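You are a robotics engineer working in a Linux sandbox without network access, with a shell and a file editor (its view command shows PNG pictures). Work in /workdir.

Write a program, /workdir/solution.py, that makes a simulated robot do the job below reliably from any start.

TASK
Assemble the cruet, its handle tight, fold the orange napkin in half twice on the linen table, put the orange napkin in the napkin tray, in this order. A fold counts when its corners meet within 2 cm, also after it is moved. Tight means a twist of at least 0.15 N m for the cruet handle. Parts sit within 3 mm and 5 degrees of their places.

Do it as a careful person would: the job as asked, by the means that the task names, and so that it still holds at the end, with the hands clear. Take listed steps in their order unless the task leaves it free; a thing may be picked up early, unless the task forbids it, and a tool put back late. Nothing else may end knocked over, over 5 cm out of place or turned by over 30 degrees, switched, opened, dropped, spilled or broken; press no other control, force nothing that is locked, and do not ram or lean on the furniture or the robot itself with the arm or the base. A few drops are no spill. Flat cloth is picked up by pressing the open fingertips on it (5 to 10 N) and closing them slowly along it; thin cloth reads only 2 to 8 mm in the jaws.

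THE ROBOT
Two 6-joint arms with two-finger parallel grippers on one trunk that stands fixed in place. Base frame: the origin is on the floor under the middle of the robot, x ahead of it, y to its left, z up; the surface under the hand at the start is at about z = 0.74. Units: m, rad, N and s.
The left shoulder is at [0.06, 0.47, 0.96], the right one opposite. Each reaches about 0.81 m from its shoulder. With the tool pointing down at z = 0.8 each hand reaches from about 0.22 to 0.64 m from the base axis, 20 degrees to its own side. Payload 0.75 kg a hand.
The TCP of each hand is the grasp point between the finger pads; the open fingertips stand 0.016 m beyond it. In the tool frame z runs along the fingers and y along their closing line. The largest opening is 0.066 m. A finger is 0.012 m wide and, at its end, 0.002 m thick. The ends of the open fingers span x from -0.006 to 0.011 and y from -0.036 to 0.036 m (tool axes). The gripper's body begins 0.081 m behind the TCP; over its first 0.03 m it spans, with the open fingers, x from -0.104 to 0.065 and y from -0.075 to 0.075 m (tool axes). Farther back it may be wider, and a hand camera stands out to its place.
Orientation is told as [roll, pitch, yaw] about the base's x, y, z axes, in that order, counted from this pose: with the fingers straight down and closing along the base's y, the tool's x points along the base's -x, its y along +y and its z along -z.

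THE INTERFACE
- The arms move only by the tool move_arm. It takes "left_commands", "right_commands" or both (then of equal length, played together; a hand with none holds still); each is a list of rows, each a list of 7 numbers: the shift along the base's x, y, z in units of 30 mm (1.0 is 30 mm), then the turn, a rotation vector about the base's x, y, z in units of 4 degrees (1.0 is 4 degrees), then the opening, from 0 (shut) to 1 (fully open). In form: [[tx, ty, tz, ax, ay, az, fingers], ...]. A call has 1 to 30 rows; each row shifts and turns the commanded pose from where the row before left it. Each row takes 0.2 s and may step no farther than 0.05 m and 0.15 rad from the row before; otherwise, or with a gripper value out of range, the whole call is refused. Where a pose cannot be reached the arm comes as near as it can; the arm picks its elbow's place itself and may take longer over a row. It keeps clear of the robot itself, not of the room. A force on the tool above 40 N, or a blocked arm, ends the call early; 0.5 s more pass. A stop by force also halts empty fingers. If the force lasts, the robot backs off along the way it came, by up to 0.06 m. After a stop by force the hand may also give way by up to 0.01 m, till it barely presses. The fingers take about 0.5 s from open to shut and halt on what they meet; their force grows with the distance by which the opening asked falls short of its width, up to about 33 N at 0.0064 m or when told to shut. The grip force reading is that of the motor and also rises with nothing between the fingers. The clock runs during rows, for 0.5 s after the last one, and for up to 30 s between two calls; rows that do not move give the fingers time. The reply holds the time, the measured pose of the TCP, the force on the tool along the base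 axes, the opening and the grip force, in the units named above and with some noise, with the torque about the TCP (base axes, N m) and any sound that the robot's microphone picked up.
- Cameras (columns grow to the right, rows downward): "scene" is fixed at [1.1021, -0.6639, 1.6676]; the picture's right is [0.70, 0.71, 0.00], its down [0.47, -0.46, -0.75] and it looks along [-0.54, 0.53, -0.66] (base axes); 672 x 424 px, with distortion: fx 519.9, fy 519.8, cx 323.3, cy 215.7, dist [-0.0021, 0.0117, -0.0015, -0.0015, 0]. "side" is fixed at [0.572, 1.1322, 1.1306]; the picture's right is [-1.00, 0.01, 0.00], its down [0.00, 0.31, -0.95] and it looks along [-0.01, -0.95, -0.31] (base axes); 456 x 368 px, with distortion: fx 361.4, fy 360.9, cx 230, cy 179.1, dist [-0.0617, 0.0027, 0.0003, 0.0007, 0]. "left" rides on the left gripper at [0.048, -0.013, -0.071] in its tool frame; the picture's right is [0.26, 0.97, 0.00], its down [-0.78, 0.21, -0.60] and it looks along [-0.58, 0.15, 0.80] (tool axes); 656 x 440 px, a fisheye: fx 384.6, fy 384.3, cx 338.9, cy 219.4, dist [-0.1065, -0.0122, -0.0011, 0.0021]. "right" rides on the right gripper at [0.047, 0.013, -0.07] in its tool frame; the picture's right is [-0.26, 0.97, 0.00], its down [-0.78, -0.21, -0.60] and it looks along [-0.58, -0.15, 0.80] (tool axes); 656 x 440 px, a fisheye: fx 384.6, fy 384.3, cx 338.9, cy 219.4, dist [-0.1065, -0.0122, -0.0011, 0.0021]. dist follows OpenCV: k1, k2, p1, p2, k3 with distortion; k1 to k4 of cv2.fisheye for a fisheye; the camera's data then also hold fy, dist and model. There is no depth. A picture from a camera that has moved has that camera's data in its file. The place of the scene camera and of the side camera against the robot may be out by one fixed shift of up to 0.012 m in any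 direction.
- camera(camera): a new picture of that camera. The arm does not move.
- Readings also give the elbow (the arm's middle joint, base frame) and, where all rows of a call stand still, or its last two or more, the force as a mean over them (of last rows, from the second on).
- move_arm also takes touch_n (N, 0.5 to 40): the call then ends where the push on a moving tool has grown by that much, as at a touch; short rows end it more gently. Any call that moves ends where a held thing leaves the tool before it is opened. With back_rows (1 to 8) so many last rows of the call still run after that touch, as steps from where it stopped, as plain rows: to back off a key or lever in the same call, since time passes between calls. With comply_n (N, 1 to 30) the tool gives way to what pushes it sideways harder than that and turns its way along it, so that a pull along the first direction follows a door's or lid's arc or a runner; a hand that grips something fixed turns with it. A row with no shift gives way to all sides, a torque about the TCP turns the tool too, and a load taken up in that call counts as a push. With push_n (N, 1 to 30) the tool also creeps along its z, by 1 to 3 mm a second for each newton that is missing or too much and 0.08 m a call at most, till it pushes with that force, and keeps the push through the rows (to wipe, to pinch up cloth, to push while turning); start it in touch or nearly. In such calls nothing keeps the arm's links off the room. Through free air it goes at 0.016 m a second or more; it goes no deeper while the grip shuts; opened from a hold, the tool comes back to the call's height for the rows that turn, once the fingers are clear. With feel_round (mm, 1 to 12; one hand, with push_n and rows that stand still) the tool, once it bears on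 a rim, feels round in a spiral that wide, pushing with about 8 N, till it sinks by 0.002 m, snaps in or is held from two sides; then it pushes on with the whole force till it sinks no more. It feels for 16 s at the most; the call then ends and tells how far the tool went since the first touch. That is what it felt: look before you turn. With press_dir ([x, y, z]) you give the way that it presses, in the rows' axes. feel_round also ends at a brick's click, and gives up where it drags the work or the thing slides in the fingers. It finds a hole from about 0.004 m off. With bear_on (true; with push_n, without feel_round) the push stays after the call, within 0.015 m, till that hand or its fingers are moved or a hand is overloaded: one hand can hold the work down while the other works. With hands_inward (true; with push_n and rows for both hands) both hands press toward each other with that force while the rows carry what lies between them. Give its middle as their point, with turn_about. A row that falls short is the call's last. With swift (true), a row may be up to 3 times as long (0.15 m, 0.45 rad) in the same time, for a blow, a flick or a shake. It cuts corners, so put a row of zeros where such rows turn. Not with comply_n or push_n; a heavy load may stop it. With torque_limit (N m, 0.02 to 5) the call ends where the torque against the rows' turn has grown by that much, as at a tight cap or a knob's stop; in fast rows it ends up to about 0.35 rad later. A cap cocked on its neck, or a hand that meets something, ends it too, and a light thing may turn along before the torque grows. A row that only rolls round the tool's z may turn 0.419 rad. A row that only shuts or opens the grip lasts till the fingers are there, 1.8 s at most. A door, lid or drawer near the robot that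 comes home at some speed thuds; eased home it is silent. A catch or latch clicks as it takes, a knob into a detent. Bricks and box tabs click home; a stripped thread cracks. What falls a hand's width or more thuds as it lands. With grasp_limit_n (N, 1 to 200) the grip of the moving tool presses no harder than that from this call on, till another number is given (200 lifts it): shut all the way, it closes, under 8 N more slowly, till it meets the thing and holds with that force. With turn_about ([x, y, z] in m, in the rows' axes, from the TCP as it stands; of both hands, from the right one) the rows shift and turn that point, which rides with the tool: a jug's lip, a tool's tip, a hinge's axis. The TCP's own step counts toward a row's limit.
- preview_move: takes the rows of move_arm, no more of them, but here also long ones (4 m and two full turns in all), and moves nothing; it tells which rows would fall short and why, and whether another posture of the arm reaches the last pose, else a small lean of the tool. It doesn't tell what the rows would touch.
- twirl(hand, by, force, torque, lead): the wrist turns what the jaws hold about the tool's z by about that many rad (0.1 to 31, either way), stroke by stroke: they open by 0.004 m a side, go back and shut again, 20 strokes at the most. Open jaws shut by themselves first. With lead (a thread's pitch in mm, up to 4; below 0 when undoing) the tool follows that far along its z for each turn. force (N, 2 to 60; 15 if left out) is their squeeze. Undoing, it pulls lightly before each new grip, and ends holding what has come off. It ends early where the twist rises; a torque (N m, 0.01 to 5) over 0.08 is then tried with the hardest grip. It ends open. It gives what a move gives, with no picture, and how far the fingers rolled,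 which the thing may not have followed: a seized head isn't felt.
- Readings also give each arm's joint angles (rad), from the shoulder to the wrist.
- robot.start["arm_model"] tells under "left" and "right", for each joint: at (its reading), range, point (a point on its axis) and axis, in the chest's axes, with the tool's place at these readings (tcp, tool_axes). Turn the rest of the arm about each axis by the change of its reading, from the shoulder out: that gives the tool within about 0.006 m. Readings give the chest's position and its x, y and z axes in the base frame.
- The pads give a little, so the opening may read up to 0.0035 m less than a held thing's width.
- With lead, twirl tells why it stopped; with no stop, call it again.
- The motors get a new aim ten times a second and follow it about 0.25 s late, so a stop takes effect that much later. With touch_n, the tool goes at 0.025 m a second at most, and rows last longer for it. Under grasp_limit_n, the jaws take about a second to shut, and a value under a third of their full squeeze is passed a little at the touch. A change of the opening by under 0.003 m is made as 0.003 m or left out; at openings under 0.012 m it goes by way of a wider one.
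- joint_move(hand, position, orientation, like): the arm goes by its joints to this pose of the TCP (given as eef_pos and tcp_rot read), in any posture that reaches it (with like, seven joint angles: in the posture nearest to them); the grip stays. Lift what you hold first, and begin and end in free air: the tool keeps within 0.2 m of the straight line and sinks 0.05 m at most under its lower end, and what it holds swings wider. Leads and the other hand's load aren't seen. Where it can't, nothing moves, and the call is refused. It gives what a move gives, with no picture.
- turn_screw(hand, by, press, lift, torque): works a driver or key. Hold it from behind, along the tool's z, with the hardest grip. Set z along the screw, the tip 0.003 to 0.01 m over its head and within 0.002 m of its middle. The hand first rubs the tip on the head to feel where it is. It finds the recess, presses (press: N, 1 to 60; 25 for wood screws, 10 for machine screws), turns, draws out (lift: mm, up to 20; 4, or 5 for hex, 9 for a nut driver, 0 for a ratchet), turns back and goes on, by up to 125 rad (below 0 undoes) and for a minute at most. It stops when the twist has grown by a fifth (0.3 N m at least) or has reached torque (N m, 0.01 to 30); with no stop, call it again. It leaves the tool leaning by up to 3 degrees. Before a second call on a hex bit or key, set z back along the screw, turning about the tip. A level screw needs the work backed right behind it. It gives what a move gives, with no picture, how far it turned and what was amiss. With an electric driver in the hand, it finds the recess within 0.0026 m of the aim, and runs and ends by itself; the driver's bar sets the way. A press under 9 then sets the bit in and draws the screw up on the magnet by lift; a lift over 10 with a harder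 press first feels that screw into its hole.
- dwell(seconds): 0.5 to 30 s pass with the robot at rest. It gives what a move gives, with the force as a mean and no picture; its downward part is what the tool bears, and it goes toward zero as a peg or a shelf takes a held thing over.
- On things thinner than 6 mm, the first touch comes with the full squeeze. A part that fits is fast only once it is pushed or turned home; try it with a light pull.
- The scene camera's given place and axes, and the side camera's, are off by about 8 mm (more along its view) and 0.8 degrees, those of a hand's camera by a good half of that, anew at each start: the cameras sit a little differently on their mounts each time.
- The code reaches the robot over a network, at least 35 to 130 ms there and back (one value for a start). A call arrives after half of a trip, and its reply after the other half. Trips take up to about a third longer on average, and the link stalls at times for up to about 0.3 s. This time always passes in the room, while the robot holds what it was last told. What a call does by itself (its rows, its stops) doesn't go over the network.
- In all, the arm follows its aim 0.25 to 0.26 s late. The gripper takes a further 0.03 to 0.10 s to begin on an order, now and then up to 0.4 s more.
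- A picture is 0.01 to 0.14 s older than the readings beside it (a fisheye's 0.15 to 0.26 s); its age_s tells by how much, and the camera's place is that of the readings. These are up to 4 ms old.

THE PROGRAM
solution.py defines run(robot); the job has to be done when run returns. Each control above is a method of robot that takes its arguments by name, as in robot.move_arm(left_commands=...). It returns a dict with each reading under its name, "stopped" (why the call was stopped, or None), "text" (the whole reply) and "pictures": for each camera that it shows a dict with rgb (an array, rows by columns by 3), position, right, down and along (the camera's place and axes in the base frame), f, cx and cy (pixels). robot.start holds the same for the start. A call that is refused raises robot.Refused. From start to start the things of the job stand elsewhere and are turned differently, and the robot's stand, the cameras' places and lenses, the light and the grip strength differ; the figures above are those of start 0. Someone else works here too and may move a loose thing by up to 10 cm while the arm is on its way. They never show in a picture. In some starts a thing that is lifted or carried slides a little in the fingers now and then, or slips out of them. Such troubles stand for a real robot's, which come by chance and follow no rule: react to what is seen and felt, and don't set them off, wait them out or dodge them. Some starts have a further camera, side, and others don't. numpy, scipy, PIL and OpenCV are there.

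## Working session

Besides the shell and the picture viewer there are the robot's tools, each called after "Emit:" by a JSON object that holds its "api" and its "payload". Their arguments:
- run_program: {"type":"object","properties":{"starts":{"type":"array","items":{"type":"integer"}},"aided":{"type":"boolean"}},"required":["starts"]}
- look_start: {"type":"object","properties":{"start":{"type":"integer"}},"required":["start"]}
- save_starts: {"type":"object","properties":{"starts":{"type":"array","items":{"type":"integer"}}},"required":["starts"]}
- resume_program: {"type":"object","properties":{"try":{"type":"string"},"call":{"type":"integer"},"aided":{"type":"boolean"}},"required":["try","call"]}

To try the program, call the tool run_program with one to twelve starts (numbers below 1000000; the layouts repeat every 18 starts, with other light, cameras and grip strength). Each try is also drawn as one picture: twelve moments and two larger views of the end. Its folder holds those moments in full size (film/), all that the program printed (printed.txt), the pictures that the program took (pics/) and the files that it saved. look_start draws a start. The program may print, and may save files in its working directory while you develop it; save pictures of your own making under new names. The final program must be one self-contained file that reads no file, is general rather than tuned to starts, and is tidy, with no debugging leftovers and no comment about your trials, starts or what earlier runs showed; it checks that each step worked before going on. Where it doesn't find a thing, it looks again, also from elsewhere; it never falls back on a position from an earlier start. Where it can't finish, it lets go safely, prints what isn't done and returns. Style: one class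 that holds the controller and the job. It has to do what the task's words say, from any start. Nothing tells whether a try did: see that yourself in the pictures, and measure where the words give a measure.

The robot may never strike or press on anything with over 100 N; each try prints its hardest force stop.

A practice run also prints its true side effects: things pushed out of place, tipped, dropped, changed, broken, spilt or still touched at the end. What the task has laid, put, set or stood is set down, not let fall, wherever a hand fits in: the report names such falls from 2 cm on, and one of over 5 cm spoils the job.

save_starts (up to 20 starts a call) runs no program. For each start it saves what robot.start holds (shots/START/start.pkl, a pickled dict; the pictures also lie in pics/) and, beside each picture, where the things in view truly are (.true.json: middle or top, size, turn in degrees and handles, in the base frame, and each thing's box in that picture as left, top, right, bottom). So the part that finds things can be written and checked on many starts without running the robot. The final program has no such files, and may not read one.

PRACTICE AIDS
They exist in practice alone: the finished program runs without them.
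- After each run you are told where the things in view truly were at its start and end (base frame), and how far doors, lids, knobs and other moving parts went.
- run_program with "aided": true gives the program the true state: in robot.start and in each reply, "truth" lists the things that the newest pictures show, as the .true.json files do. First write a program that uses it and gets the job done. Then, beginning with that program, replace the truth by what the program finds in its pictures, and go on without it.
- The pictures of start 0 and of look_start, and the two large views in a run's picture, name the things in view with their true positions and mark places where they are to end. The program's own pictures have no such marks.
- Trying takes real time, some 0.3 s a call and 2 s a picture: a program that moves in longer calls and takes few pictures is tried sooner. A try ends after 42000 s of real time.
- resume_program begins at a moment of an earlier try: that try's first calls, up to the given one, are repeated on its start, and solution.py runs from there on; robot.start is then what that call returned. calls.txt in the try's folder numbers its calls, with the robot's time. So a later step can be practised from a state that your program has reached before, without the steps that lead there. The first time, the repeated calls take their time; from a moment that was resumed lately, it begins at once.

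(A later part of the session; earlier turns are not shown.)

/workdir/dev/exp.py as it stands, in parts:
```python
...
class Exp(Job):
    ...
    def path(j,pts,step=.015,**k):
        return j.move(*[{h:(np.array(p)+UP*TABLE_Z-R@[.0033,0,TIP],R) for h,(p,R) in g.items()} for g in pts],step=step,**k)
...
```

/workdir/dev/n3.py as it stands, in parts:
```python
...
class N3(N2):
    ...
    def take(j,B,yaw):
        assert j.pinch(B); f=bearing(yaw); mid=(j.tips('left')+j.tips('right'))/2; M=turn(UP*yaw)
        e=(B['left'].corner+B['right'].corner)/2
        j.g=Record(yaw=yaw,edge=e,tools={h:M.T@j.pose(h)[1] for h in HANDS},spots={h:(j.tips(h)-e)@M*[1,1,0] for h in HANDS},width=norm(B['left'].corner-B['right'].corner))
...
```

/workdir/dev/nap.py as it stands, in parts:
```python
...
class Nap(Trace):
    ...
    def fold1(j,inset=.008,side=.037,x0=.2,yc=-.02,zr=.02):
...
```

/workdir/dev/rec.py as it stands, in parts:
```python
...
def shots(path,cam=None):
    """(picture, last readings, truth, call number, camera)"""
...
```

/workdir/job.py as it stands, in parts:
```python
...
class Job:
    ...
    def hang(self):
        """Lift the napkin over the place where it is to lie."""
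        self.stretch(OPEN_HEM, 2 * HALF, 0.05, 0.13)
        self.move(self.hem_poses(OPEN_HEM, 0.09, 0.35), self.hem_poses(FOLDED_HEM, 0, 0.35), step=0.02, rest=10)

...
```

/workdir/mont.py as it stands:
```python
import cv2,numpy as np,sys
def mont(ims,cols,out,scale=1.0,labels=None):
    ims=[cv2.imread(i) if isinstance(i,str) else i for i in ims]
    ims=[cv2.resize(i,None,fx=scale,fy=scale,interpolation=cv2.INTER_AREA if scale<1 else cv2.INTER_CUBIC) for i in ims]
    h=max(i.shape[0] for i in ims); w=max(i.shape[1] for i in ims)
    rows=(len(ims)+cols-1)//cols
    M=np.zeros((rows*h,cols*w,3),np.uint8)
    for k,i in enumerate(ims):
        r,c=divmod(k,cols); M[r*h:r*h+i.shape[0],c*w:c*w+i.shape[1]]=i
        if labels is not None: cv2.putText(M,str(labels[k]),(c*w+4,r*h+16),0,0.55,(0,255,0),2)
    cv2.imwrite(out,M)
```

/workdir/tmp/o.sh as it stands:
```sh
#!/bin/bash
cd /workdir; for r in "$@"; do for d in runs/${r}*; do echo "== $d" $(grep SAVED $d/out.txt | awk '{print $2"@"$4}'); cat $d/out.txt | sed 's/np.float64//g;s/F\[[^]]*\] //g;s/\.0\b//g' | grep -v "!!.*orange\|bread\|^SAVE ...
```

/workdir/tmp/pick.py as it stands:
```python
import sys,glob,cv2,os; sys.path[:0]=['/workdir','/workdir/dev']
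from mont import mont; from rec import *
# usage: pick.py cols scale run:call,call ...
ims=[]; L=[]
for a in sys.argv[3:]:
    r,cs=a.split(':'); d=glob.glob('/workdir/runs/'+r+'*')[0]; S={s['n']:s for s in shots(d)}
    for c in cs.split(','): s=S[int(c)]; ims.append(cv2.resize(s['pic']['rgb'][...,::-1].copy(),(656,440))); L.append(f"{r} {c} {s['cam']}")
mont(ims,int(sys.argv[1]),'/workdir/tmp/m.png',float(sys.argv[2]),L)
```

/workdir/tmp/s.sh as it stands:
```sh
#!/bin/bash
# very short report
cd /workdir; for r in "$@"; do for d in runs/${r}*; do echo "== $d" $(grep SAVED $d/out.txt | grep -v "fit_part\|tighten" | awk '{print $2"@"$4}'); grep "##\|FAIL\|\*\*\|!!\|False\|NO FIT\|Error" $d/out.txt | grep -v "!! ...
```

```bash
cd /workdir
for s in 11 12 15 16; do tmp/o.sh 122_start$s | sed -n '/tighten ->/,$p' | tail -n +2 | sed '/## fold2/q' | cut -c1-135; echo; done; grep -h "\*\*" runs/122_start{12,15,4}/out.txt | grep reach | cut -c1-330
```

```text
[228] found [[310,178],[282,-172],[628,-200],[658,140]] size [366,355] yaw -0.1 fill 0.95 err [5,2,2,6]
[246] found [[366,196],[284,-148],[622,-222],[698,116]] size [357,359] yaw -0.24 fill 0.96 err [5,2,4,4]
[252] hold w[20,150] l 
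[256] fit 1.08 moved [3,-10] -50 true 1[-1,4]
[259] margin 29 moved 0 tip [29,27,15] 1[11,-5,23]
[260] hold w[20,17] r 1[24,14,-25]
[267] fit 1.04 moved [-10,-48] 275 true 0[3,2]
[270] margin 21 moved 0 tip [25,-26,4] 0[12,5,23]
[271] hold w[17,14] l 0[21,0,-32]
[276] hold w[14,14] l 0[11,1,-31] r 1[23,13,-29]
span 307 w[14,14] l 0[11,2,-32] r 1[25,13,-28]
[284] fit 0.39 moved [9,-23] 37 true 3[1,0] 2[2,2]
[288] fit 0.58 moved [0,-2] -37 true 3[3,1] 2[2,2]
[290] drop w[14,14] r 1[29,5,-25] at[32,-156,15] l 0[11,1,-31] at[22,146,11] 
[293] ## fold1 0-3[-16,-18] 1-2[9,-13] z [2,1,1,1] gap 24 top 15
[297] found [[426,118],[342,-36],[632,-212],[736,-70]] size [390,185] yaw -0.57 fill 0.9 err [8,4]
[299] fit 1.16 moved [-4,6] 0 true
[305] hold w[20,398] l 
[309] fit 0.89 moved [-21,-3] -25 true 0[10,0] 3[-2,16]
[312] margin 26 moved 0 tip [27,26,16] 0[20,-5,20] 3[-2,16,1]
[313] hold w[20,17] r 0[26,9,-20]
[316] drop w[20,17] l  at[18,124,37] [[350,22,1],[347,18,1]]
[320] fit 1.12 moved [-11,-13] 175 true
[323] margin 27 moved 0 tip [22,-27,4]
[324] hold w[27,17] l 
[326] hold w[20,17] l  r 0[20,10,-21]
[331] fit 0.87 moved [18,12] -42 true 1[0,7] 2[-2,5]
[335] fit 1.15 moved [-2,6] 24 true 1[-2,4] 2[-4,2]
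[337] drop w[20,17] r 0[22,5,-22] at[-16,33,14] l  at[-20,128,8] [[1,-2,1],[0,-3,1]]
[340] ## fold2 span 0.100 3-2[-89,150] 0-2[-2,-1] 1-2[2,1] z [3,1,1,6] gap 175 top 30

[218] found [[324,186],[308,-166],[654,-180],[672,162]] size [362,356] yaw -0.06 fill 0.96 err [1,3,6,2]
[235] found [[366,196],[310,-154],[658,-194],[702,130]] size [357,360] yaw -0.15 fill 0.94 err [2,4,3,3]
[240] hold w[65,151] l 
[244] fit 1.07 moved [-2,-8] -50 true 1[1,2]
[247] margin 27 moved 0 tip [28,26,15] 1[35,0,4]
[248] hold w[18,22] r 
[255] fit 0.89 moved [-15,-50] 125 true 0[-2,-4]
[258] margin 20 moved 0 tip [25,-26,3] 0[7,0,24]
[259] hold w[18,22] l 0[15,-4,-35]
[264] hold w[18,22] l 0[7,-1,-32] r 1[26,6,9]
span 310 w[18,22] l 0[6,-3,-33] r 1[25,7,7]
[272] fit 0.40 moved [14,-29] 67 true 3[-3,-4] 2[0,3]
  ** [273] OOR: row 8 (row 8: joint 2 at its end (1 is at the shoulder); short right OOR: row 8 (row 8: joint 2 at its end (1 is at the
[276] fit 0.39 moved [0,-5] -83 true 3[-1,0] 2[3,2]
[278] drop w[18,22] r 1[27,8,7] at[34,-156,22] l 0[8,-2,-32] at[18,151,21] 
[281] ## fold1 0-3[-6,-11] 1-2[11,-3] z [1,3,1,1] gap 12 top 13
[285] found [[436,120],[346,-20],[662,-216],[736,-78]] size [378,181] yaw -0.57 fill 0.93 err [4,20]
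[287] fit 1.11 moved [-1,1] 50 true
[293] hold w[22,403] l 
[297] fit 0.64 moved [50,-23] 0 true
[302] margin 25 moved 6 tip [22,24,11] 0[-33,56,2] 3[-39,53,1]
[303] hold w[22,0] r 
FAIL the napkin is not in the fingers

[248] found [[244,166],[262,-188],[610,-168],[590,176]] size [362,356] yaw 0.04 fill 0.96 err [2,4,5,5]
[264] found [[372,196],[270,-132],[610,-200],[634,152]] size [350,363] yaw -0.2 fill 0.89 err [7,5,5,7]
[269] hold w[20,150] l 
[273] fit 1.03 moved [0,-7] -75 true 1[2,-2]
[276] margin 27 moved 0 tip [30,26,15] 1[31,-3,4]
  ** [277] OOR: row 5 (row 5: the arm would meet the robot's body; short by 0. right OOR: row 5 (row 5: the arm would meet the robot's 
[277] hold w[20,182] r 1[27,24,3]
FAIL the napkin is not in the fingers

[231] found [[288,166],[306,-186],[652,-170],[640,174]] size [363,354] yaw 0.03 fill 0.96 err [4,2,2,4]
[247] found [[364,192],[306,-158],[648,-206],[702,132]] size [362,358] yaw -0.17 fill 0.95 err [4,3,3,5]
[252] hold w[20,154] l 
[256] fit 1.06 moved [1,-3] -125 true 1[2,0]
[261] margin 25 moved 8 tip [28,24,8] 1[13,-2,28]
[262] hold w[20,17] r 1[16,4,-30]
[269] fit 1.08 moved [-13,-37] 225 true 0[0,2]
[274] margin 23 moved -6 tip [26,-24,2] 0[10,6,22]
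[275] hold w[17,17] l 0[14,-2,-36]
[282] hold w[17,17] l 0[7,0,-34] r 1[12,1,-33]
span 324 w[17,17] l 0[8,0,-36] r 1[14,3,-32]
[290] fit 0.42 moved [16,-25] 75 true 3[2,-1] 2[1,1]
  ** [291] OOR: row 5 (row 5: joint 2 at its end (1 is at the shoulder); short right OOR: row 5 (row 5: joint 2 at its end (1 is at the
[294] fit 0.46 moved [-1,-1] -37 true 3[1,-1] 2[5,1]
[296] drop w[17,17] r 1[17,1,-31] at[29,-163,41] l 0[7,3,-34] at[23,155,18] 
[299] ## fold1 0-3[-21,-7] 1-2[-15,-4] z [1,1,1,1] gap 22 top 15
[303] found [[430,120],[340,-30],[628,-216],[738,-90]] size [381,181] yaw -0.59 fill 0.92 err [7,4]
[305] fit 1.14 moved [-5,4] 25 true
[311] hold w[32,400] l 
[315] fit 0.94 moved [-18,6] -75 true 0[3,-1] 3[-1,16]
[318] margin 28 moved 0 tip [21,18,32] 0[3,-1,1] 3[-1,16,1]
[319] hold w[32,0] r 
FAIL the napkin is not in the fingers

  ** [273] out of reach, approached as far as the arm can: row 8 (row 8: joint 2 at its end (1 is at the shoulder); short right hand out of reach, approached as far as the arm can: row 8 (row 8: joint 2 at its end (1 is at the shoulder); short by 0.005 m and 0.035 rad)
  ** [277] out of reach, approached as far as the arm can: row 5 (row 5: the arm would meet the robot's body; short by 0. right hand out of reach, approached as far as the arm can: row 5 (row 5: the arm would meet the robot's body; short by 0.005 m and 0.0 rad)
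  ** [291] out of reach, approached as far as the arm can: row 8 (row 8: joint 2 at its end (1 is at the shoulder); short right hand out of reach, approached as far as the arm can: row 8 (row 8: joint 2 at its end (1 is at the shoulder); short by 0.013 m and 0.052 rad)
  ** [295] out of reach, approached as far as the arm can: row 1 (row 1: joint 2 at its end (1 is at the shoulder); short right hand out of reach, approached as far as the arm can: row 1 (row 1: joint 2 at its end (1 is at the shoulder); short by 0.01 m and 0.035 rad)
```

```bash
cd /workdir && sed -n '/fit_part pepper/,/pick salt -> False/p' runs/122_start2/out.txt | cut -c1-170; grep -h "sight_held salt" runs/122_start*/out.txt | cut -c1-140; python3 tmp/pick.py 4 0.55 122_start2:$(python3 - <<'E'
import sys,glob; sys.path[:0]=['/workdir','/workdir/dev']
from rec import *
print(','.join(str(s['n']) for s in shots('/workdir/runs/122_start2') if 78<s['n']<109))
E
); cat src/40_see.py
```

```text
[55-78] fit_part pepper -> None 
SAVED fit_part78 call 78
[78-83] pick salt -> True w0.0304 fit(355.1 -267.0 743.5) s0.92 n173 c0.00
[85-85] sight_held salt -> True held(0.5 0.0 34.7) pitch0.8 seen(-2.7 1.7 88.6) true(-2.3 1.3 88.0) tilt1
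[87-87] sight_held salt -> True held(2.2 0.2 34.2) pitch-0.5 seen(-4.6 3.3 23.7) true(-3.3 1.3 21.0) tilt1
  !! [94] salt pot (520.0 -356.0 809.0) -> (523.0 -355.0 797.0) -149.0 tilt 10
[93-94] wiggle right 0.003 -> None 
[96-96] sight_held salt -> True held(1.3 0.5 47.0) pitch-1.2 seen(1.4 0.4 9.1) true(-1.9 0.7 18.0) tilt10
[83-100] insert salt -> True (-1.0 0.4 -1.3)
  !! [102] salt pot (522.0 -356.0 798.0) -> (520.0 -352.0 790.0) -149.0 tilt 17
[103-104] sits salt -> False seen(-7.8 8.4 0.8) true(-4.9 4.7 -1.0) tilt17
[104-108] pick salt -> False w0.0536 fit(523.4 -352.1 753.7) s0.62 n141 c0.00
[78-78] sight_held salt -> True held(-1.7 0.1 35.6) pitch0.1 seen(-0.8 -2.4 85.6) true(-0.3 -2.7 85.0) tilt0
[80-80] sight_held salt -> True held(-1.8 0.0 35.3) pitch0.5 seen(-2.8 -2.3 20.4) true(-2.3 -2.7 19.0) tilt0
[72-72] sight_held salt -> True held(-0.7 -0.0 36.0) pitch0.3 seen(-1.5 -2.7 89.4) true(-1.3 -2.7 88.0) tilt0
[74-74] sight_held salt -> True held(-0.8 -0.2 36.0) pitch0.6 seen(-1.8 -1.2 24.2) true(-1.3 -0.7 23.0) tilt0
[85-85] sight_held salt -> True held(-3.0 -0.3 33.8) pitch0.9 seen(-1.3 -0.8 85.8) true(-0.3 -0.7 86.0) tilt0
[87-87] sight_held salt -> True held(-3.3 -0.4 34.0) pitch1.1 seen(-2.6 -0.3 22.9) true(-2.3 -0.7 21.0) tilt1
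[74-74] sight_held salt -> True held(-1.9 -0.1 34.8) pitch0.3 seen(-0.2 -3.2 87.9) true(-0.3 -2.7 86.0) tilt0
[76-76] sight_held salt -> True held(-2.0 -0.2 35.3) pitch0.2 seen(-2.3 -1.2 21.0) true(-1.3 -0.7 20.0) tilt1
[85-85] sight_held salt -> True held(0.5 0.0 34.7) pitch0.8 seen(-2.7 1.7 88.6) true(-2.3 1.3 88.0) tilt1
[87-87] sight_held salt -> True held(2.2 0.2 34.2) pitch-0.5 seen(-4.6 3.3 23.7) true(-3.3 1.3 21.0) tilt1
[96-96] sight_held salt -> True held(1.3 0.5 47.0) pitch-1.2 seen(1.4 0.4 9.1) true(-1.9 0.7 18.0) tilt10
[77-77] sight_held salt -> True held(-2.6 -0.1 36.0) pitch0.2 seen(-1.2 -2.2 85.2) true(-1.3 -2.7 85.0) tilt1
[79-79] sight_held salt -> True held(-2.7 -0.2 35.7) pitch0.5 seen(-2.7 -3.1 21.4) true(-2.3 -2.7 21.0) tilt1
    # ---- Seeing the cruet ----

    def solids(self, *but):
        """The tubes that make up everything known on the cruet tray, in the base frame."""
        things = [(PARTS[name].shape, place, UPRIGHT) for name, place in self.places.items() if name not in but]
        if self.stand and "stand" not in but:
            things.append((STAND, *self.stand))
        return [(*(place + axes @ [x, y, 0])[:2], inner, outer + 0.001, z0 + place[2], z1 + place[2])
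                for shape, place, axes in things for x, y, inner, outer, z0, z1 in shape.solids]

    def fit_stand(self, view, pose, spread):
        """Fit the stand, with the parts that sit on it, to a picture."""
        shape = Record(**vars(STAND))
        for name in sorted(self.seated):
            x, y, z = PARTS[name].seat
            shape.solids = np.r_[shape.solids, PARTS[name].shape.solids + (x, y, 0, 0, z, z)]
            shape.circles = np.r_[shape.circles, PARTS[name].shape.circles[:1] + (x, y, 0, z)]
        return fit_shape(view, shape, pose, spread, 0.004, self.solids("stand", *self.seated))

    def search_stand(self, view, near, spread):
        """Search a picture for the stand's four rings, or the caps of the pots in them, and fit the stand to it."""
        grid = level_grid(at_height(near, TRAY_Z), 0.24, 0.001)
        scores = []
        for name in POTS:
            part = PARTS[name]
            radius, z = part.shape.circles[0, 2:] + (0, part.seat[2]) if name in self.seated else (part.radius + 0.002, RING_Z)
            scores.append(cv2.dilate(circle_score(view, grid + z * UP, radius, 0.0015), np.ones((5, 5))))
        guesses = []
        for yaw in np.radians(np.arange(0, 360, 5)):
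            spots = [np.round(turn(UP * yaw) @ PARTS[name].seat / 0.001).astype(int)[:2] for name in POTS]
            total = sum(np.roll(score, -spot, (0, 1)) for score, spot in zip(scores, spots))
            total = cv2.blur(total, (3, 3))
            best = np.unravel_index(total.argmax(), total.shape)
            guesses.append((total[best], yaw, grid[best]))
        guesses = [g for i, g in enumerate(guesses) if g[0] >= max(guesses[i - 1][0], guesses[(i + 1) % 72][0])]
        fits = [self.fit_stand(view, (place, turn(UP * yaw)), spread)
                for _, yaw, place in sorted(guesses, key=lambda g: -g[0])[:4]]
        return max(fits, key=lambda fit: fit.support)

    def colour_share(self, view, name, fit, others):
        """How much of a fitted part shows the colours that it should."""
        part = PARTS[name]
        _, _, radius, z = part.shape.circles[0]
        patches = [(part.colour, 0.65 * radius, z + 0.003 * (name == "handle"))]
        if name in POTS:
            patches = [("chrome", 0.7 * radius, z + 0.002), (part.colour, 0.93 * part.radius, 0.048)]
        shares = []
        for colour, r, z in patches:
            a = np.linspace(0, 2 * np.pi, 40, endpoint=False)
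            local = np.c_[r * np.cos(a), r * np.sin(a), z + 0 * a]
            if name in POTS:
                local = local[unhidden(local, (view.place - fit.place) @ fit.axes, part.shape.solids)]
            points = fit.place + local @ fit.axes.T
            pixels = project(view, points)
            seen = (sample(view.free, pixels) > 0.99) & unhidden(points, view.place, others)
            shares.append(coloured(sample(view.rgb, pixels), colour)[seen].mean() if seen.sum() > 3 else 0.0)
        return min(shares)

    def search_part(self, view, name, near, half):
        """The best match for an upright part whose foot lies within half of near."""
        part, others = PARTS[name], self.solids(name)
        grid = level_grid(near, half + 0.025, 0.001)
        score = sum(weight * circle_score(view, grid + UP * z, radius, 0.0008)
                    for weight, (_, _, radius, z) in zip((1, 0.5), part.shape.circles[[0, 2]]))
        score[np.abs(grid - near)[..., :2].max(2) > half] = 0
        for x, y, inner, outer, _, z1 in others:
            if inner == 0 and outer > 0.005 and z1 > near[2] + 0.008:
                score[norm(grid[..., :2] - (x, y)) < outer + part.radius - 0.008] = 0
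        fits, tracked = [], half < 0.03
        for peak in peaks(score, 4 if tracked else 14):
            fit = fit_shape(view, part.shape, (grid[peak], UPRIGHT), STANDING, 0.0025, others)
            colour = np.clip(self.colour_share(view, name, fit, others) / 0.6, 0.75 * tracked, 1.0)
            fit.merit = fit.support * colour * min(1.0, fit.count / 100)
            fits.append(fit)
        return max(fits, key=lambda fit: fit.merit, default=NO_MATCH)

    def seat(self, name):
        return self.stand[0] + self.stand[1] @ PARTS[name].seat

    def note_stand(self, fit):
        self.stand = fit.place, turn(UP * heading(fit.axes[:, 0]))
        self.places.update({name: self.seat(name) for name in self.seated})

    def sight_stand(self, view):
        """Bring the stand's pose up to date; returns whether the view shows the stand."""
        fit = self.fit_stand(view, self.stand, STANDING)
        if fit.support < 0.55:
            fit = self.search_stand(view, self.stand[0], STANDING)
        if fit.support < 0.55 or fit.count < 120:
            return False
        self.note_stand(fit)
        return True

    def best_match(self, view, name):
        """The best match for an upright part: where it was, else round the stand or, once handled, on it."""
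        centre, best = self.stand[0], NO_MATCH
        searches = [(self.places[name], 0.02)] if name in self.places else []
        searches.append((centre - 0.001 * UP, 0.3))
        if name in self.handled:
            searches += [(self.seat(name), 0.01)] + [(centre + UP * z, STAND_RADIUS) for z in (0.012, RING_Z)]
        for near, half in searches:
            if best.merit < SURE:
                best = max(best, self.search_part(view, name, near, half), key=lambda fit: fit.merit)
        return best

    def sight_part(self, view, name):
        """Bring an upright part's place up to date; returns whether the view shows the part."""
        fit = self.best_match(view, name)
        if fit.merit > LIKELY:
            self.places[name] = fit.place
        return fit.merit > LIKELY

    def sight_held(self, view, name):
        """Bring the held part's pose up to date, as it may have slid; returns whether the view shows it."""
        tcp, tool = self.pose("right")
        riding = Record(**{**vars(view), "place": (view.place - tcp) @ tool, "axes": tool.T @ view.axes})
        shape, (place, axes) = PARTS[name].shape, self.held
        fit = fit_shape(riding, shape, self.held, GRIPPED, 0.003)
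        slid = [(0, z, 0) for z in np.arange(-0.004, 0.025, 0.002)]
        swung = [(x, z, pitch) for x in (-0.005, 0, 0.005) for z in (-0.005, 0, 0.005, 0.01) for pitch in (-0.2, 0, 0.2)]
        for enough, changes in ((0.8, slid), (0.6, swung)):
            for x, z, pitch in changes if fit.support < enough else ():
                guess = turn([0, pitch, 0]) @ (place + [x, 0, z]), turn([0, pitch, 0]) @ axes
                fit = max(fit, fit_shape(riding, shape, guess, GRIPPED, 0.002), key=lambda fit: fit.support)
        if fit.support > 0.45:
            self.held = fit.place, fit.axes
        self.places[name] = self.held_pose()[0]
        return fit.support > 0.45
```

View /workdir/tmp/m.png

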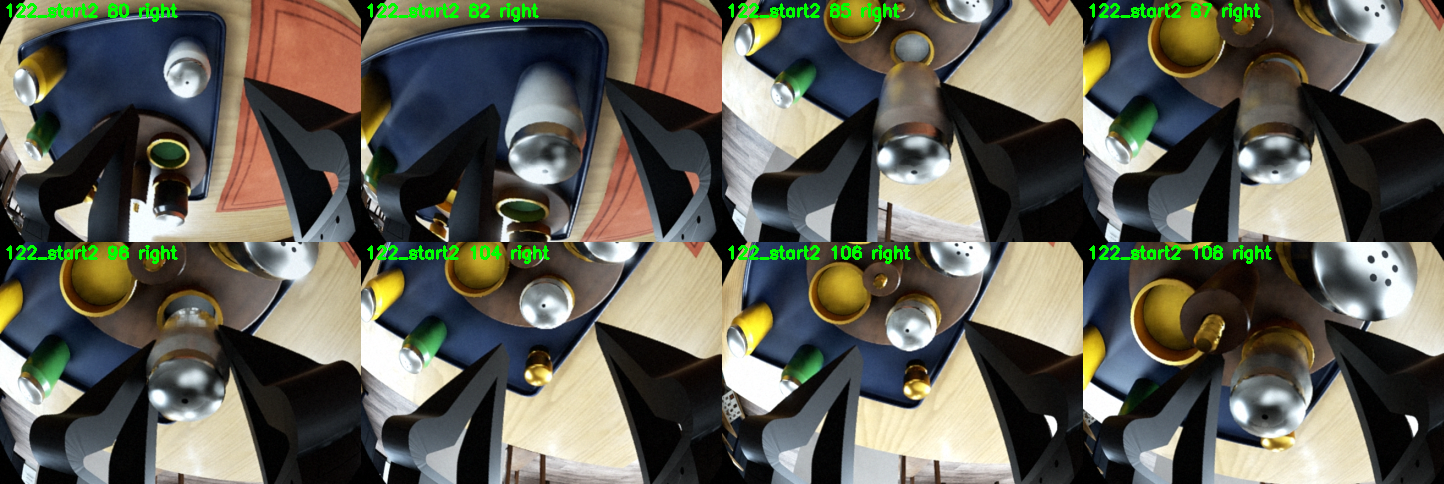

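```bash
cd /workdir && wc -l src/*.py && cat src/10_head.py src/30_control.py
```

```text
  138 src/10_head.py
  392 src/20_geom.py
  279 src/30_control.py
  129 src/40_see.py
   50 src/45_survey.py
  199 src/50_cruet.py
   28 src/60_napkin_see.py
  271 src/70_napkin.py
 1486 total
"""Assemble the cruet, fold the orange napkin twice and lay it in the napkin tray."""
import re
from types import SimpleNamespace as Record

import cv2
import numpy as np
from scipy.optimize import least_squares
from scipy.spatial.transform import Rotation

HANDS = ("left", "right")
UP = np.array([0.0, 0.0, 1.0])
UPRIGHT = np.eye(3)
FINGERS_DOWN = np.diag([-1.0, 1.0, -1.0])
JOINTS = [0, 1, 3, 4, 5, 6]           # the readings that belong to real joints
OPENING = 0.066
TIP = 0.016                           # fingertips beyond the TCP
TIPS = np.array([0.0033, 0, TIP])     # their middle, in the tool frame
TABLE_Z = 0.74
TRAY_Z = TABLE_Z + 0.004              # floor of the cruet tray
CLOTH_Z = TABLE_Z + 0.001
SIDE = {"left": 1, "right": -1}

# A joint rests off its aim by its sag and its friction; both grow with gravity's lever (m).
SAG = np.array([0.0, 0.026, 0.018, 0.063, 0.040, 0.0])
FRICTION = np.array([0.0045, 0.001, 0.0, 0.0033, 0.0024, 0.0057])
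FRICTION_BY_LEVER = np.array([0.0, 0.0154, 0.028, 0.058, 0.018, 0.0])

# How far an arm may be from its model (joints, shift, base tilt, turn of its camera), and the scene camera.
ARM_DOUBT = np.r_[np.radians([1.2, 0.5, 0.5, 3, 3, 3]), [0.004] * 3, np.radians([0.3, 0.3, 0.4, 0.4, 0.4])]
SCENE_DOUBT = np.r_[[0.01] * 3, [0.012] * 3]

# How far a thing's place (3) and turn (3) may be from where it is expected.
ROUGH = [0.02, 0.02, 0.01, 0.06, 0.06, 0.2]
STANDING = [0.01, 0.01, 0.0015, 0.002, 0.002, 0.1]
GRIPPED = [0.005, 0.001, 0.005, 0.004, 0.04, 0.001]

# Merits of a match between a shape and a picture.
LIKELY, SURE = 0.45, 0.6
NO_MATCH = Record(merit=0.0)

# Straight edges of a finger's silhouette and two convex blocks that cover it:
# tool frame, y counted outward from the pad.
FINGER_EDGES = np.array([[(15.48, 17.39, -20), (8.2, 1.69, 16)],
                         [(7.5, 0.07, 15.86), (-1, 0.07, 15.86)],
                         [(-1.62, 0.07, 15.86), (-15.74, 3.94, -25)]]) / 1000
FINGER_BLOCKS = np.array([
    [(8.5, 0, 16), (-2, 0, 16), (8.5, 2, 16), (-2, 2, 16),
     (20, 5, -42), (20, 28, -42), (-22, 5, -42), (-22, 28, -42)],
    [(-22, 5, -42), (-22, 30, -42), (28, 6, -45), (28, 32, -45),
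     (28, 7, -64), (28, 32, -64), (-32, 8, -70), (-32, 45, -70)]]) / 1000


def turned_shape(solids, circles, rims=()):
    """A thing made of upright tubes (x, y, inner r, outer r, z0, z1) with circular edges (x, y, r, z)."""
    return Record(solids=np.array(solids) / 1000, circles=np.array([*rims, *circles]) / 1000, rims=len(rims))


def pot_shape(r):
    return turned_shape([(0, 0, 0, r, 0, 46), (0, 0, 0, 0.8 * r, 52, 58)],
                        [(0, 0, 0.8 * r, 58), (0, 0, 0.8 * r, 52), (0, 0, r, 46), (0, 0, r, 1.3)])


# grip_z: height of the fingertips on the part; seat: its place on the stand (m).
PARTS = {
    "column": Record(shape=turned_shape([(0, 0, 0, 10.3, 0, 55)], [(0, 0, 10.3, 55), (0, 0, 3.1, 55), (0, 0, 10.3, 0)]),
                     radius=0.0103, height=0.055, grip_z=0.02, seat=np.array([0, 0, 0.012]), colour="brown"),
    "handle": Record(shape=turned_shape([(0, 0, 0, 12.5, 20, 35.7), (0, 0, 0, 11, 0, 10.5), (0, 0, 0, 9, 36, 39)],
                                        [(0, 0, 12.5, 35.7), (0, 0, 12.5, 20), (0, 0, 11, 10.5), (0, 0, 11, 0)]),
                     radius=0.0125, height=0.041, grip_z=0.007, seat=np.array([0, 0, 0.067]), colour="gold"),
    "mustard": Record(shape=pot_shape(23.9), radius=0.024, height=0.062, grip_z=0.02,
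                      seat=np.array([-0.0333, -0.0333, 0.012]), colour="gold"),
    "oregano": Record(shape=pot_shape(18.4), radius=0.0185, height=0.062, grip_z=0.02,
                      seat=np.array([-0.0333, 0.0333, 0.012]), colour="green"),
    "pepper": Record(shape=pot_shape(20.9), radius=0.021, height=0.062, grip_z=0.02,
                     seat=np.array([0.0333, 0.0333, 0.012]), colour="black"),
    "salt": Record(shape=pot_shape(16), radius=0.016, height=0.062, grip_z=0.02,
                   seat=np.array([0.0333, -0.0333, 0.012]), colour="white"),
}
POTS = ("mustard", "oregano", "pepper", "salt")
RINGS = [(*PARTS[name].seat[:2] * 1000, PARTS[name].radius * 1000 + 4) for name in POTS]
RING_Z = 0.024
ROD_Z = 0.078
THREAD_Z = 0.070
CLEAR_Z = TRAY_Z + ROD_Z + 0.013      # above all of the cruet but its fitted handle
STAND_RADIUS = 0.0764
STROKE = 4.4                          # of the wrist when it screws the handle on
TIGHT = 0.25                          # twist to reach, with a margin for the noise of its reading
STAND = turned_shape(
    [(0, 0, 0, 76.4, 9, 12), (0, 0, 0, 2.8, 12, 76)] + [(x, y, r - 3.5, r, 12, 24) for x, y, r in RINGS],
    [(0, 0, 76.4, 12.3)] + [(x, y, r - inset, z) for x, y, r in RINGS for inset, z in ((3.5, 24), (0, 12.3), (3.5, 12))],
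    [(x, y, r, 24) for x, y, r in RINGS])
BRASS = np.array([0.3, 0.7, -0.8])    # colour weights under which a ring's rim stands out

HALF = 0.177                          # of the napkin's side
RIM, RIM_Z = 0.23, TABLE_Z + 0.03     # the napkin tray's rim

# Where the arms reach well: the middle of the open napkin's near hem and of the folded one's, each facing
# into the cloth, and the point to which the strip's end is drawn before it is turned over.
OPEN_HEM = Record(origin=np.array([0.352, -0.01, CLOTH_Z]), yaw=0.0)
FOLDED_HEM = Record(origin=np.array([0.452, -0.1, CLOTH_Z]), yaw=0.94)
FAR_END = Record(origin=np.array([0.48, -0.05, CLOTH_Z]), yaw=-0.25)
RAISED_CORNER = np.array([0.395, -0.115, TABLE_Z + 0.16])
STRIP = 0.168
CREEP = (-0.003, -0.009, 0.025)


def under(slant, roll, gap=0.0, opening=0.06, height=0.003, grip=(0.025, 0.024), lean=0.0, pitch=0.78, spin=0.0):
    """A way to slip the lower finger under a raised hem.

    slant, roll: of the hand as it enters; gap: how far from the raised point; height: of the lower finger's tip;
    grip: how far from the corner's two edges; lean: of the hand as it looks; pitch, spin: of the tool."""
    return Record(**locals())


UNDER_PLEAT = under(0.25, 0.5, gap=0.03, opening=0.055)
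UNDER_CORNER = under(0.3, 0.6, gap=0.078, opening=OPENING, height=0.005)
UNDER_FOLD = under(0.5, 0.4, gap=0.03, grip=(0.022, 0.024), lean=0.4)
UNDER_SIDE = under(0.0, 0.35, opening=0.055, grip=(0.028, 0.085), spin=np.pi)
UNDER_PAIR = under(0.72, 0.3, gap=0.045, grip=(0.022, 0.024), lean=0.35, pitch=0.68, spin=np.pi)

# Paths of the fingertips (ahead, height, pitch and the left hand's roll), with a look before each new leg.
LAYING = (((0.01, 0.32), (0.065, 0.285), (0.16, 0.19, 0.1)),
          ((0.175, 0.128, 0.2), (0.125, 0.09, 0.5), (0.065, 0.035, 0.4, 0.2)),
          ((0.029, 0.012, 0.15, 0.1),))
FLIPPING = (((-0.215, 0.16, -0.15),),
            ((-0.16, 0.137, -0.4), (-0.1, 0.078, -0.5), (-0.07, 0.048, -0.5)),
            ((-0.038, 0.018, -0.55), (-0.024, 0.006, -0.55)))
CARRYING = ((-0.17, 0.085, 0.7), (-0.06, 0.08, 0.7), (0.02, 0.05, 0.6), (0.06, 0.014, 0.3))


class Unfinished(Exception):
    """A step that could not be done."""


class Missed(Unfinished):
    """A try at the napkin that failed and may be made again."""


class Job:
    """The controller of both arms and the steps of the job."""

    def __init__(self, robot):
        self.robot = robot
        self.reading = robot.start
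        self.arms = {hand: self.arm_record(hand) for hand in HANDS}
        self.stand = None             # pose of the cruet stand
        self.places = {}              # foot of each part where it was last seen
        self.handled = set()          # the parts that have been in the hand
        self.seated = set()           # the parts that are on the stand
        self.sightings = []           # views with the pixels of landmarks in them
        self.marks = {}               # where each landmark lies
        self.scene_error = np.zeros(6)
        self.held = None              # pose of the part in the right hand, in the tool frame
        self.span = 0.0               # between the fingertips that hold the napkin's hem
        self.grips = {}               # how each hand holds its corner

    # ---- Arms ----

    def arm_record(self, hand):
        start = self.robot.start
        model, chest = start["arm_model"][hand], np.array(start["chest position"])
        chain = Record(rest=np.array(model["at"])[JOINTS], points=np.array(model["point"])[JOINTS] + chest,
                       axes=unit(np.array(model["axis"])[JOINTS]), tcp=np.array(model["tcp"]) + chest,
                       tool=turn(turn_vector(np.array(model["tool_axes"]).T)))
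        arm = Record(read=chain, true=chain, skew=np.zeros(3), senses=np.zeros(6), aim=self.read_pose(hand),
                     opening=OPENING, ranges=np.array(model["range"])[JOINTS])
        picture = start["pictures"][hand]
        tcp, tool = arm.aim
        arm.mount = (tool.T @ (picture["position"] - tcp), tool.T @ self.camera_axes(picture))
        return arm

    def read_pose(self, hand):
        return (np.array(self.reading[hand + "_eef_pos"]),
                Rotation.from_euler("xyz", self.reading[hand + "_tcp_rot"]).as_matrix() @ FINGERS_DOWN)

    def angles(self, hand):
        return inverse(self.arms[hand].read, self.read_pose(hand), np.array(self.reading[hand + "_joint angles"])[JOINTS])

    def pose(self, hand):
        """Where the tool truly is."""
        return forward(self.arms[hand].true, self.angles(hand))[:2]

    def tips(self, hand):
        place, tool = self.pose(hand)
        return place + tool @ TIPS

    def reaches(self, hand, pose):
        arm = self.arms[hand]
        if overreach(arm.true, pose, 0.98).any():
            return False
        angles = inverse(arm.true, pose, self.angles(hand))
        return np.minimum(angles - arm.ranges[:, 0], arm.ranges[:, 1] - angles).min() > 0.025

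    def tips_at(self, hand, place, tool, axis=None):
        """The pose with the fingertips at a place; to reach it the tool leans about an axis, or its closing line."""
        axis = tool[:, 1] if axis is None else axis
        tools = [turn(lean * axis) @ tool for lean in sorted(np.arange(-35, 36) * 0.04, key=abs)]
        poses = [(place - leaning @ TIPS, leaning) for leaning in tools if leaning[2, 2] < -0.7]
        return next((pose for pose in poses if self.reaches(hand, pose)),
                    min(poses, key=lambda pose: norm(overreach(self.arms[hand].true, pose, 0.9))))

    def width(self, hand):
        return self.reading[hand + "_grip_width"]

    def upward_force(self, hand):
        return self.reading.get(hand + "_mean force", self.reading[hand + "_wrist_force"])[2]

    def send(self, aims, **options):
        """Play commanded poses, one a row, in as many calls as it takes; returns why it stopped early, if it did."""
        for first in range(0, max(map(len, aims.values())), 30):
            stopped = self.play({hand: poses[first:first + 30] for hand, poses in aims.items()}, **options)
            if stopped:
                return stopped
        return None

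    def play(self, aims, openings=(), **options):
        """One call of move_arm, keeping track of the pose and the opening that each hand is left aiming at."""
        passed = {hand: [self.arms[hand].aim] for hand in aims}
        for hand, poses in aims.items():
            arm, rows = self.arms[hand], []
            for row, (place, tool) in enumerate(poses):
                arm.opening = openings[row] if row < len(openings) else arm.opening
                shift, spin = place - arm.aim[0], turn_vector(tool @ arm.aim[1].T)
                shift, spin = shift / max(1, norm(shift) / 0.049), spin / max(1, norm(spin) / 0.148)
                rows.append([*map(float, shift / 0.03), *map(float, spin / np.radians(4)), float(arm.opening / OPENING)])
                arm.aim = arm.aim[0] + shift, turn(spin) @ arm.aim[1]
                passed[hand].append(arm.aim)
            options[hand + "_commands"] = rows
        self.reading = self.robot.move_arm(**options)
        stopped = self.reading["stopped"] or "".join(self.reading["text"].partition("out of reach")[1:]).split("\n")[0]
        for hand in aims if stopped else ():
            arm, (place, tool) = self.arms[hand], self.read_pose(hand)
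            if "row's line" in stopped or not self.reading["stopped"]:
                row = int(re.search(r"rows? (\d+)", stopped)[1])
                start, end = passed[hand][row - 1:row + 1]
                way = unit(end[0] - start[0]) * (norm(end[0] - start[0]) > 1e-6)
                arm.aim = end[0] + way * ((place - end[0]) @ way), end[1]
            else:
                arm.aim = place, tool
        return stopped

    def follow(self, paths, rest=1, **options):
        """Lead the hands through true poses, one a row, with their joints' sag and friction made up for."""
        aims = {}
        for hand, path in paths.items():
            arm, angles, aims[hand] = self.arms[hand], self.angles(hand), []
            for pose in path:
                wanted = inverse(arm.true, pose, angles)
                arm.senses = np.clip(arm.senses + (wanted - angles) / 0.001, -1, 1)
                angles = wanted
                led = np.clip(angles + joint_lead(arm.read, angles, arm.senses), *(arm.ranges + [0.025, -0.025]).T)
                aims[hand].append(forward(arm.read, led)[:2])
            aims[hand] += aims[hand][-1:] * rest
        return self.send(aims, **options)

    def move(self, *goals, step=0.025, **options):
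        """Move in straight lines through goals, each a dict of a true pose for every hand that takes part."""
        paths = {hand: [self.pose(hand)] for hand in goals[0]}
        for goal in goals:
            count = max(max(norm(goal[hand][0] - path[-1][0]) / step,
                            norm(turn_vector(goal[hand][1] @ path[-1][1].T)) / 0.11) for hand, path in paths.items())
            for hand, path in paths.items():
                path += between(path[-1], goal[hand], int(count) + 1)
        return self.follow({hand: path[1:] for hand, path in paths.items()}, **options)

    def settle(self, hand, pose, point, within=0.0006):
        """Come down on a pose in the same way again and again, aiming off by the last miss of a point of the tool."""
        arm, (place, axes) = self.arms[hand], pose
        angles = inverse(arm.true, pose, self.angles(hand))
        arm.senses = np.where(inverse(arm.true, (place - 0.01 * UP, axes), angles) < angles, -1.0, 1.0)
        for attempt in range(8):
            angles = inverse(arm.true, (place, axes), angles)
            back = angles + joint_lead(arm.read, angles, -arm.senses) - 0.006 * arm.senses
            ahead = angles + joint_lead(arm.read, angles, arm.senses)
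            self.send({hand: [forward(arm.read, back + (ahead - back) * t)[:2] for t in (0, 0, 0.6, 0.85, 1, 1)]})
            tcp, tool = self.pose(hand)
            miss = pose[0] - tcp + (pose[1] - tool) @ point
            if norm(miss * [1, 1, 0.3]) < within + 0.00005 * attempt:
                break
            place = place + miss / min(attempt + 1.3, 3)

    def lower(self, hand, depth, step=0.002, **options):
        """Shift the aim truly straight down, so that the joints keep their lead."""
        arm = self.arms[hand]
        aim = inverse(arm.read, arm.aim, self.angles(hand))
        tcp, tool = forward(arm.true, aim)[:2]
        path = between((tcp, tool), (tcp - depth * UP, tool), min(int(abs(depth) / step) + 1, 29))
        return self.send({hand: [forward(arm.read, inverse(arm.true, pose, aim))[:2] for pose in path + path[-1:]]},
                         **options)

    def roll(self, hand, angle, step, **options):
        """Turn the wrist alone, clockwise as the tool sees it."""
        place, tool = self.arms[hand].aim
        turns = np.linspace(0, angle, int(abs(angle) / step) + 2)[1:]
        return self.send({hand: [(place, tool @ turn(UP * a)) for a in turns]}, **options)

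    def relax(self, hand):
        """Take the lead for friction out of the aim, so that the arm stays put when shaken."""
        arm, angles = self.arms[hand], self.angles(hand)
        arm.senses = np.zeros(6)
        self.send({hand: [forward(arm.read, angles + joint_lead(arm.read, angles, arm.senses))[:2]]})

    def stay(self, hands, rows, **options):
        return self.send({hand: [self.arms[hand].aim] * rows for hand in hands}, **options)

    def set_opening(self, hands, opening, rows=3, **options):
        for hand in hands:
            self.arms[hand].opening = min(opening, OPENING)
        return self.stay(hands, rows, **options)

    def reset_aim(self, hand):
        """In free air, give the arm an absolute aim, so that the commanded pose is known exactly."""
        place, tool = self.read_pose(hand)
        place = place + 0.01 * UP
        try:
            self.reading = self.robot.joint_move(hand=hand, position=place.tolist(),
                                                 orientation=list(self.reading[hand + "_tcp_rot"]),
                                                 like=list(self.reading[hand + "_joint angles"]))
        except self.robot.Refused:
            return
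        self.arms[hand].aim = place, tool

    # ---- Cameras ----

    @staticmethod
    def camera_axes(picture):
        return turn(turn_vector(np.array([picture["right"], picture["down"], picture["along"]]).T))

    def look(self, camera):
        """A new picture with its camera's true pose and a mask of the pixels that show the room."""
        picture = self.robot.camera(camera=camera)["pictures"][camera]
        rgb = np.asarray(picture["rgb"], np.float32)
        view = Record(camera=camera, rgb=rgb, image=cv2.GaussianBlur(255 * (rgb / 255) ** 0.75, (0, 0), 0.7),
                      focal=np.array([picture["f"], picture.get("fy", picture["f"])]),
                      centre=np.array([picture["cx"], picture["cy"]]), dist=np.array(picture.get("dist", [0.0] * 5)),
                      fisheye=picture.get("model") == "fisheye",
                      given=(np.array(picture["position"]), self.camera_axes(picture)))
        free = np.zeros(rgb.shape[:2], np.float32)
        free[1:-1, 1:-1] = 1
        if camera in HANDS:
            view.angles = self.angles(camera)
            view.place, view.axes = self.arms[camera].mount
            for side in (-1, 1):
                for block in (FINGER_BLOCKS + [0, self.width(camera) / 2, 0]) * [1, side, 1]:
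                    cloud = np.linspace(block[:, None], block[None], 6).reshape(-1, 3)
                    cv2.fillConvexPoly(free, cv2.convexHull(project(view, cloud).astype(np.int32)), 0)
        view.free = cv2.erode(free, np.ones((7, 7)))
        return self.located(view)

    def located(self, view):
        """The view with its camera's pose as the calibration now has it."""
        if view.camera in HANDS:
            arm = self.arms[view.camera]
            tcp, tool = forward(arm.true, view.angles)[:2]
            skewed = tool @ turn(arm.skew)
            view.place, view.axes = tcp + TIP * tool[:, 2] + skewed @ (arm.mount[0] - TIP * UP), skewed @ arm.mount[1]
        else:
            view.place, view.axes = view.given[0] + self.scene_error[:3], turn(self.scene_error[3:]) @ view.given[1]
        return view

    def calibrate_camera(self, hand):
        """Find the hand camera's place on the tool from the dark fingers' edges; returns the share that fits."""
        arm, view = self.arms[hand], self.look(hand)
        view.place, view.axes = arm.mount
        points, tangents = [], []
        for side in (-1, 1):
            for start, end in (FINGER_EDGES + [0, self.width(hand) / 2, 0]) * [1, side, 1]:
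                points.append(np.linspace(start, end, 22)[1:-1])
                tangents.append(np.tile((end - start) * side, (20, 1)))
        points, tangents = np.vstack(points), np.vstack(tangents)
        normals = edge_normals(view, points, tangents)[1]
        ticks = np.arange(-0.016, 0.0161, 0.001)
        shifts = np.stack(np.meshgrid(ticks, ticks[4:-4], ticks), -1).reshape(-1, 1, 3)
        pixels = project(view, points[::3] - shifts)
        light = np.log(cv2.GaussianBlur(view.rgb.max(2), (0, 0), 1.5) + 20)
        contrast = sample(light, pixels + 4 * normals[::3]) - sample(light, pixels - 4 * normals[::3])
        shift = shifts[np.clip(contrast, -0.8, 0.8).sum(1).argmax(), 0]
        for reach in (6, 3, 2):
            pixels, normals = edge_normals(view, points - shift, tangents)
            offsets, strength = find_edges(view.image, pixels, normals, reach, np.full((len(pixels), 3), -0.5))
            targets, good = pixels + normals * offsets[:, None], strength > 10
            fit = least_squares(lambda s: ((project(view, points - s) - targets) * normals).sum(1) * good, shift,
                                loss="soft_l1", f_scale=0.4, x_scale=0.001)
            shift = fit.x
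        share = np.mean(good & (np.abs(fit.fun) < 1.2))
        if share > 0.6:
            arm.mount = arm.mount[0] + shift, arm.mount[1]
        return share

    def note_marks(self, view, marks):
        """Keep the pixels at which a view shows landmarks."""
        if marks:
            self.marks.update(marks)
            self.sightings.append((view, list(marks), project(view, list(marks.values()))))

    def calibrate_arms(self):
        """Fit the arms' and cameras' errors to all landmarks seen; returns the share of sightings that agree."""
        doubt, names = np.r_[ARM_DOUBT, ARM_DOUBT, SCENE_DOUBT], list(self.marks)

        def misses(values):
            *arm_errors, self.scene_error = np.split(values[:len(doubt)] * doubt, [len(ARM_DOUBT), -6])
            for arm, errors in zip(self.arms.values(), arm_errors):
                arm.true, arm.skew = with_errors(arm.read, errors), errors[-3:]
            for name, place in zip(names, values[len(doubt):].reshape(-1, 2) / 100):
                self.marks[name] = at_height(place, self.marks[name][2])
            return np.concatenate([(project(self.located(view), [self.marks[name] for name in seen]) - pixels).ravel()
                                   for view, seen, pixels in self.sightings])

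        def costs(values, scale):
            miss = misses(values)
            return np.r_[2 * np.sign(miss) * scale * np.sqrt(np.log1p((miss / scale) ** 2)), values[:len(doubt)]]

        values = np.r_[np.zeros(len(doubt)), np.ravel([self.marks[name][:2] for name in names]) * 100]
        for scale in (20.0, 1.5):
            values = least_squares(costs, values, args=(scale,), max_nfev=25).x
        return np.mean(np.abs(misses(values)) < 2)
```

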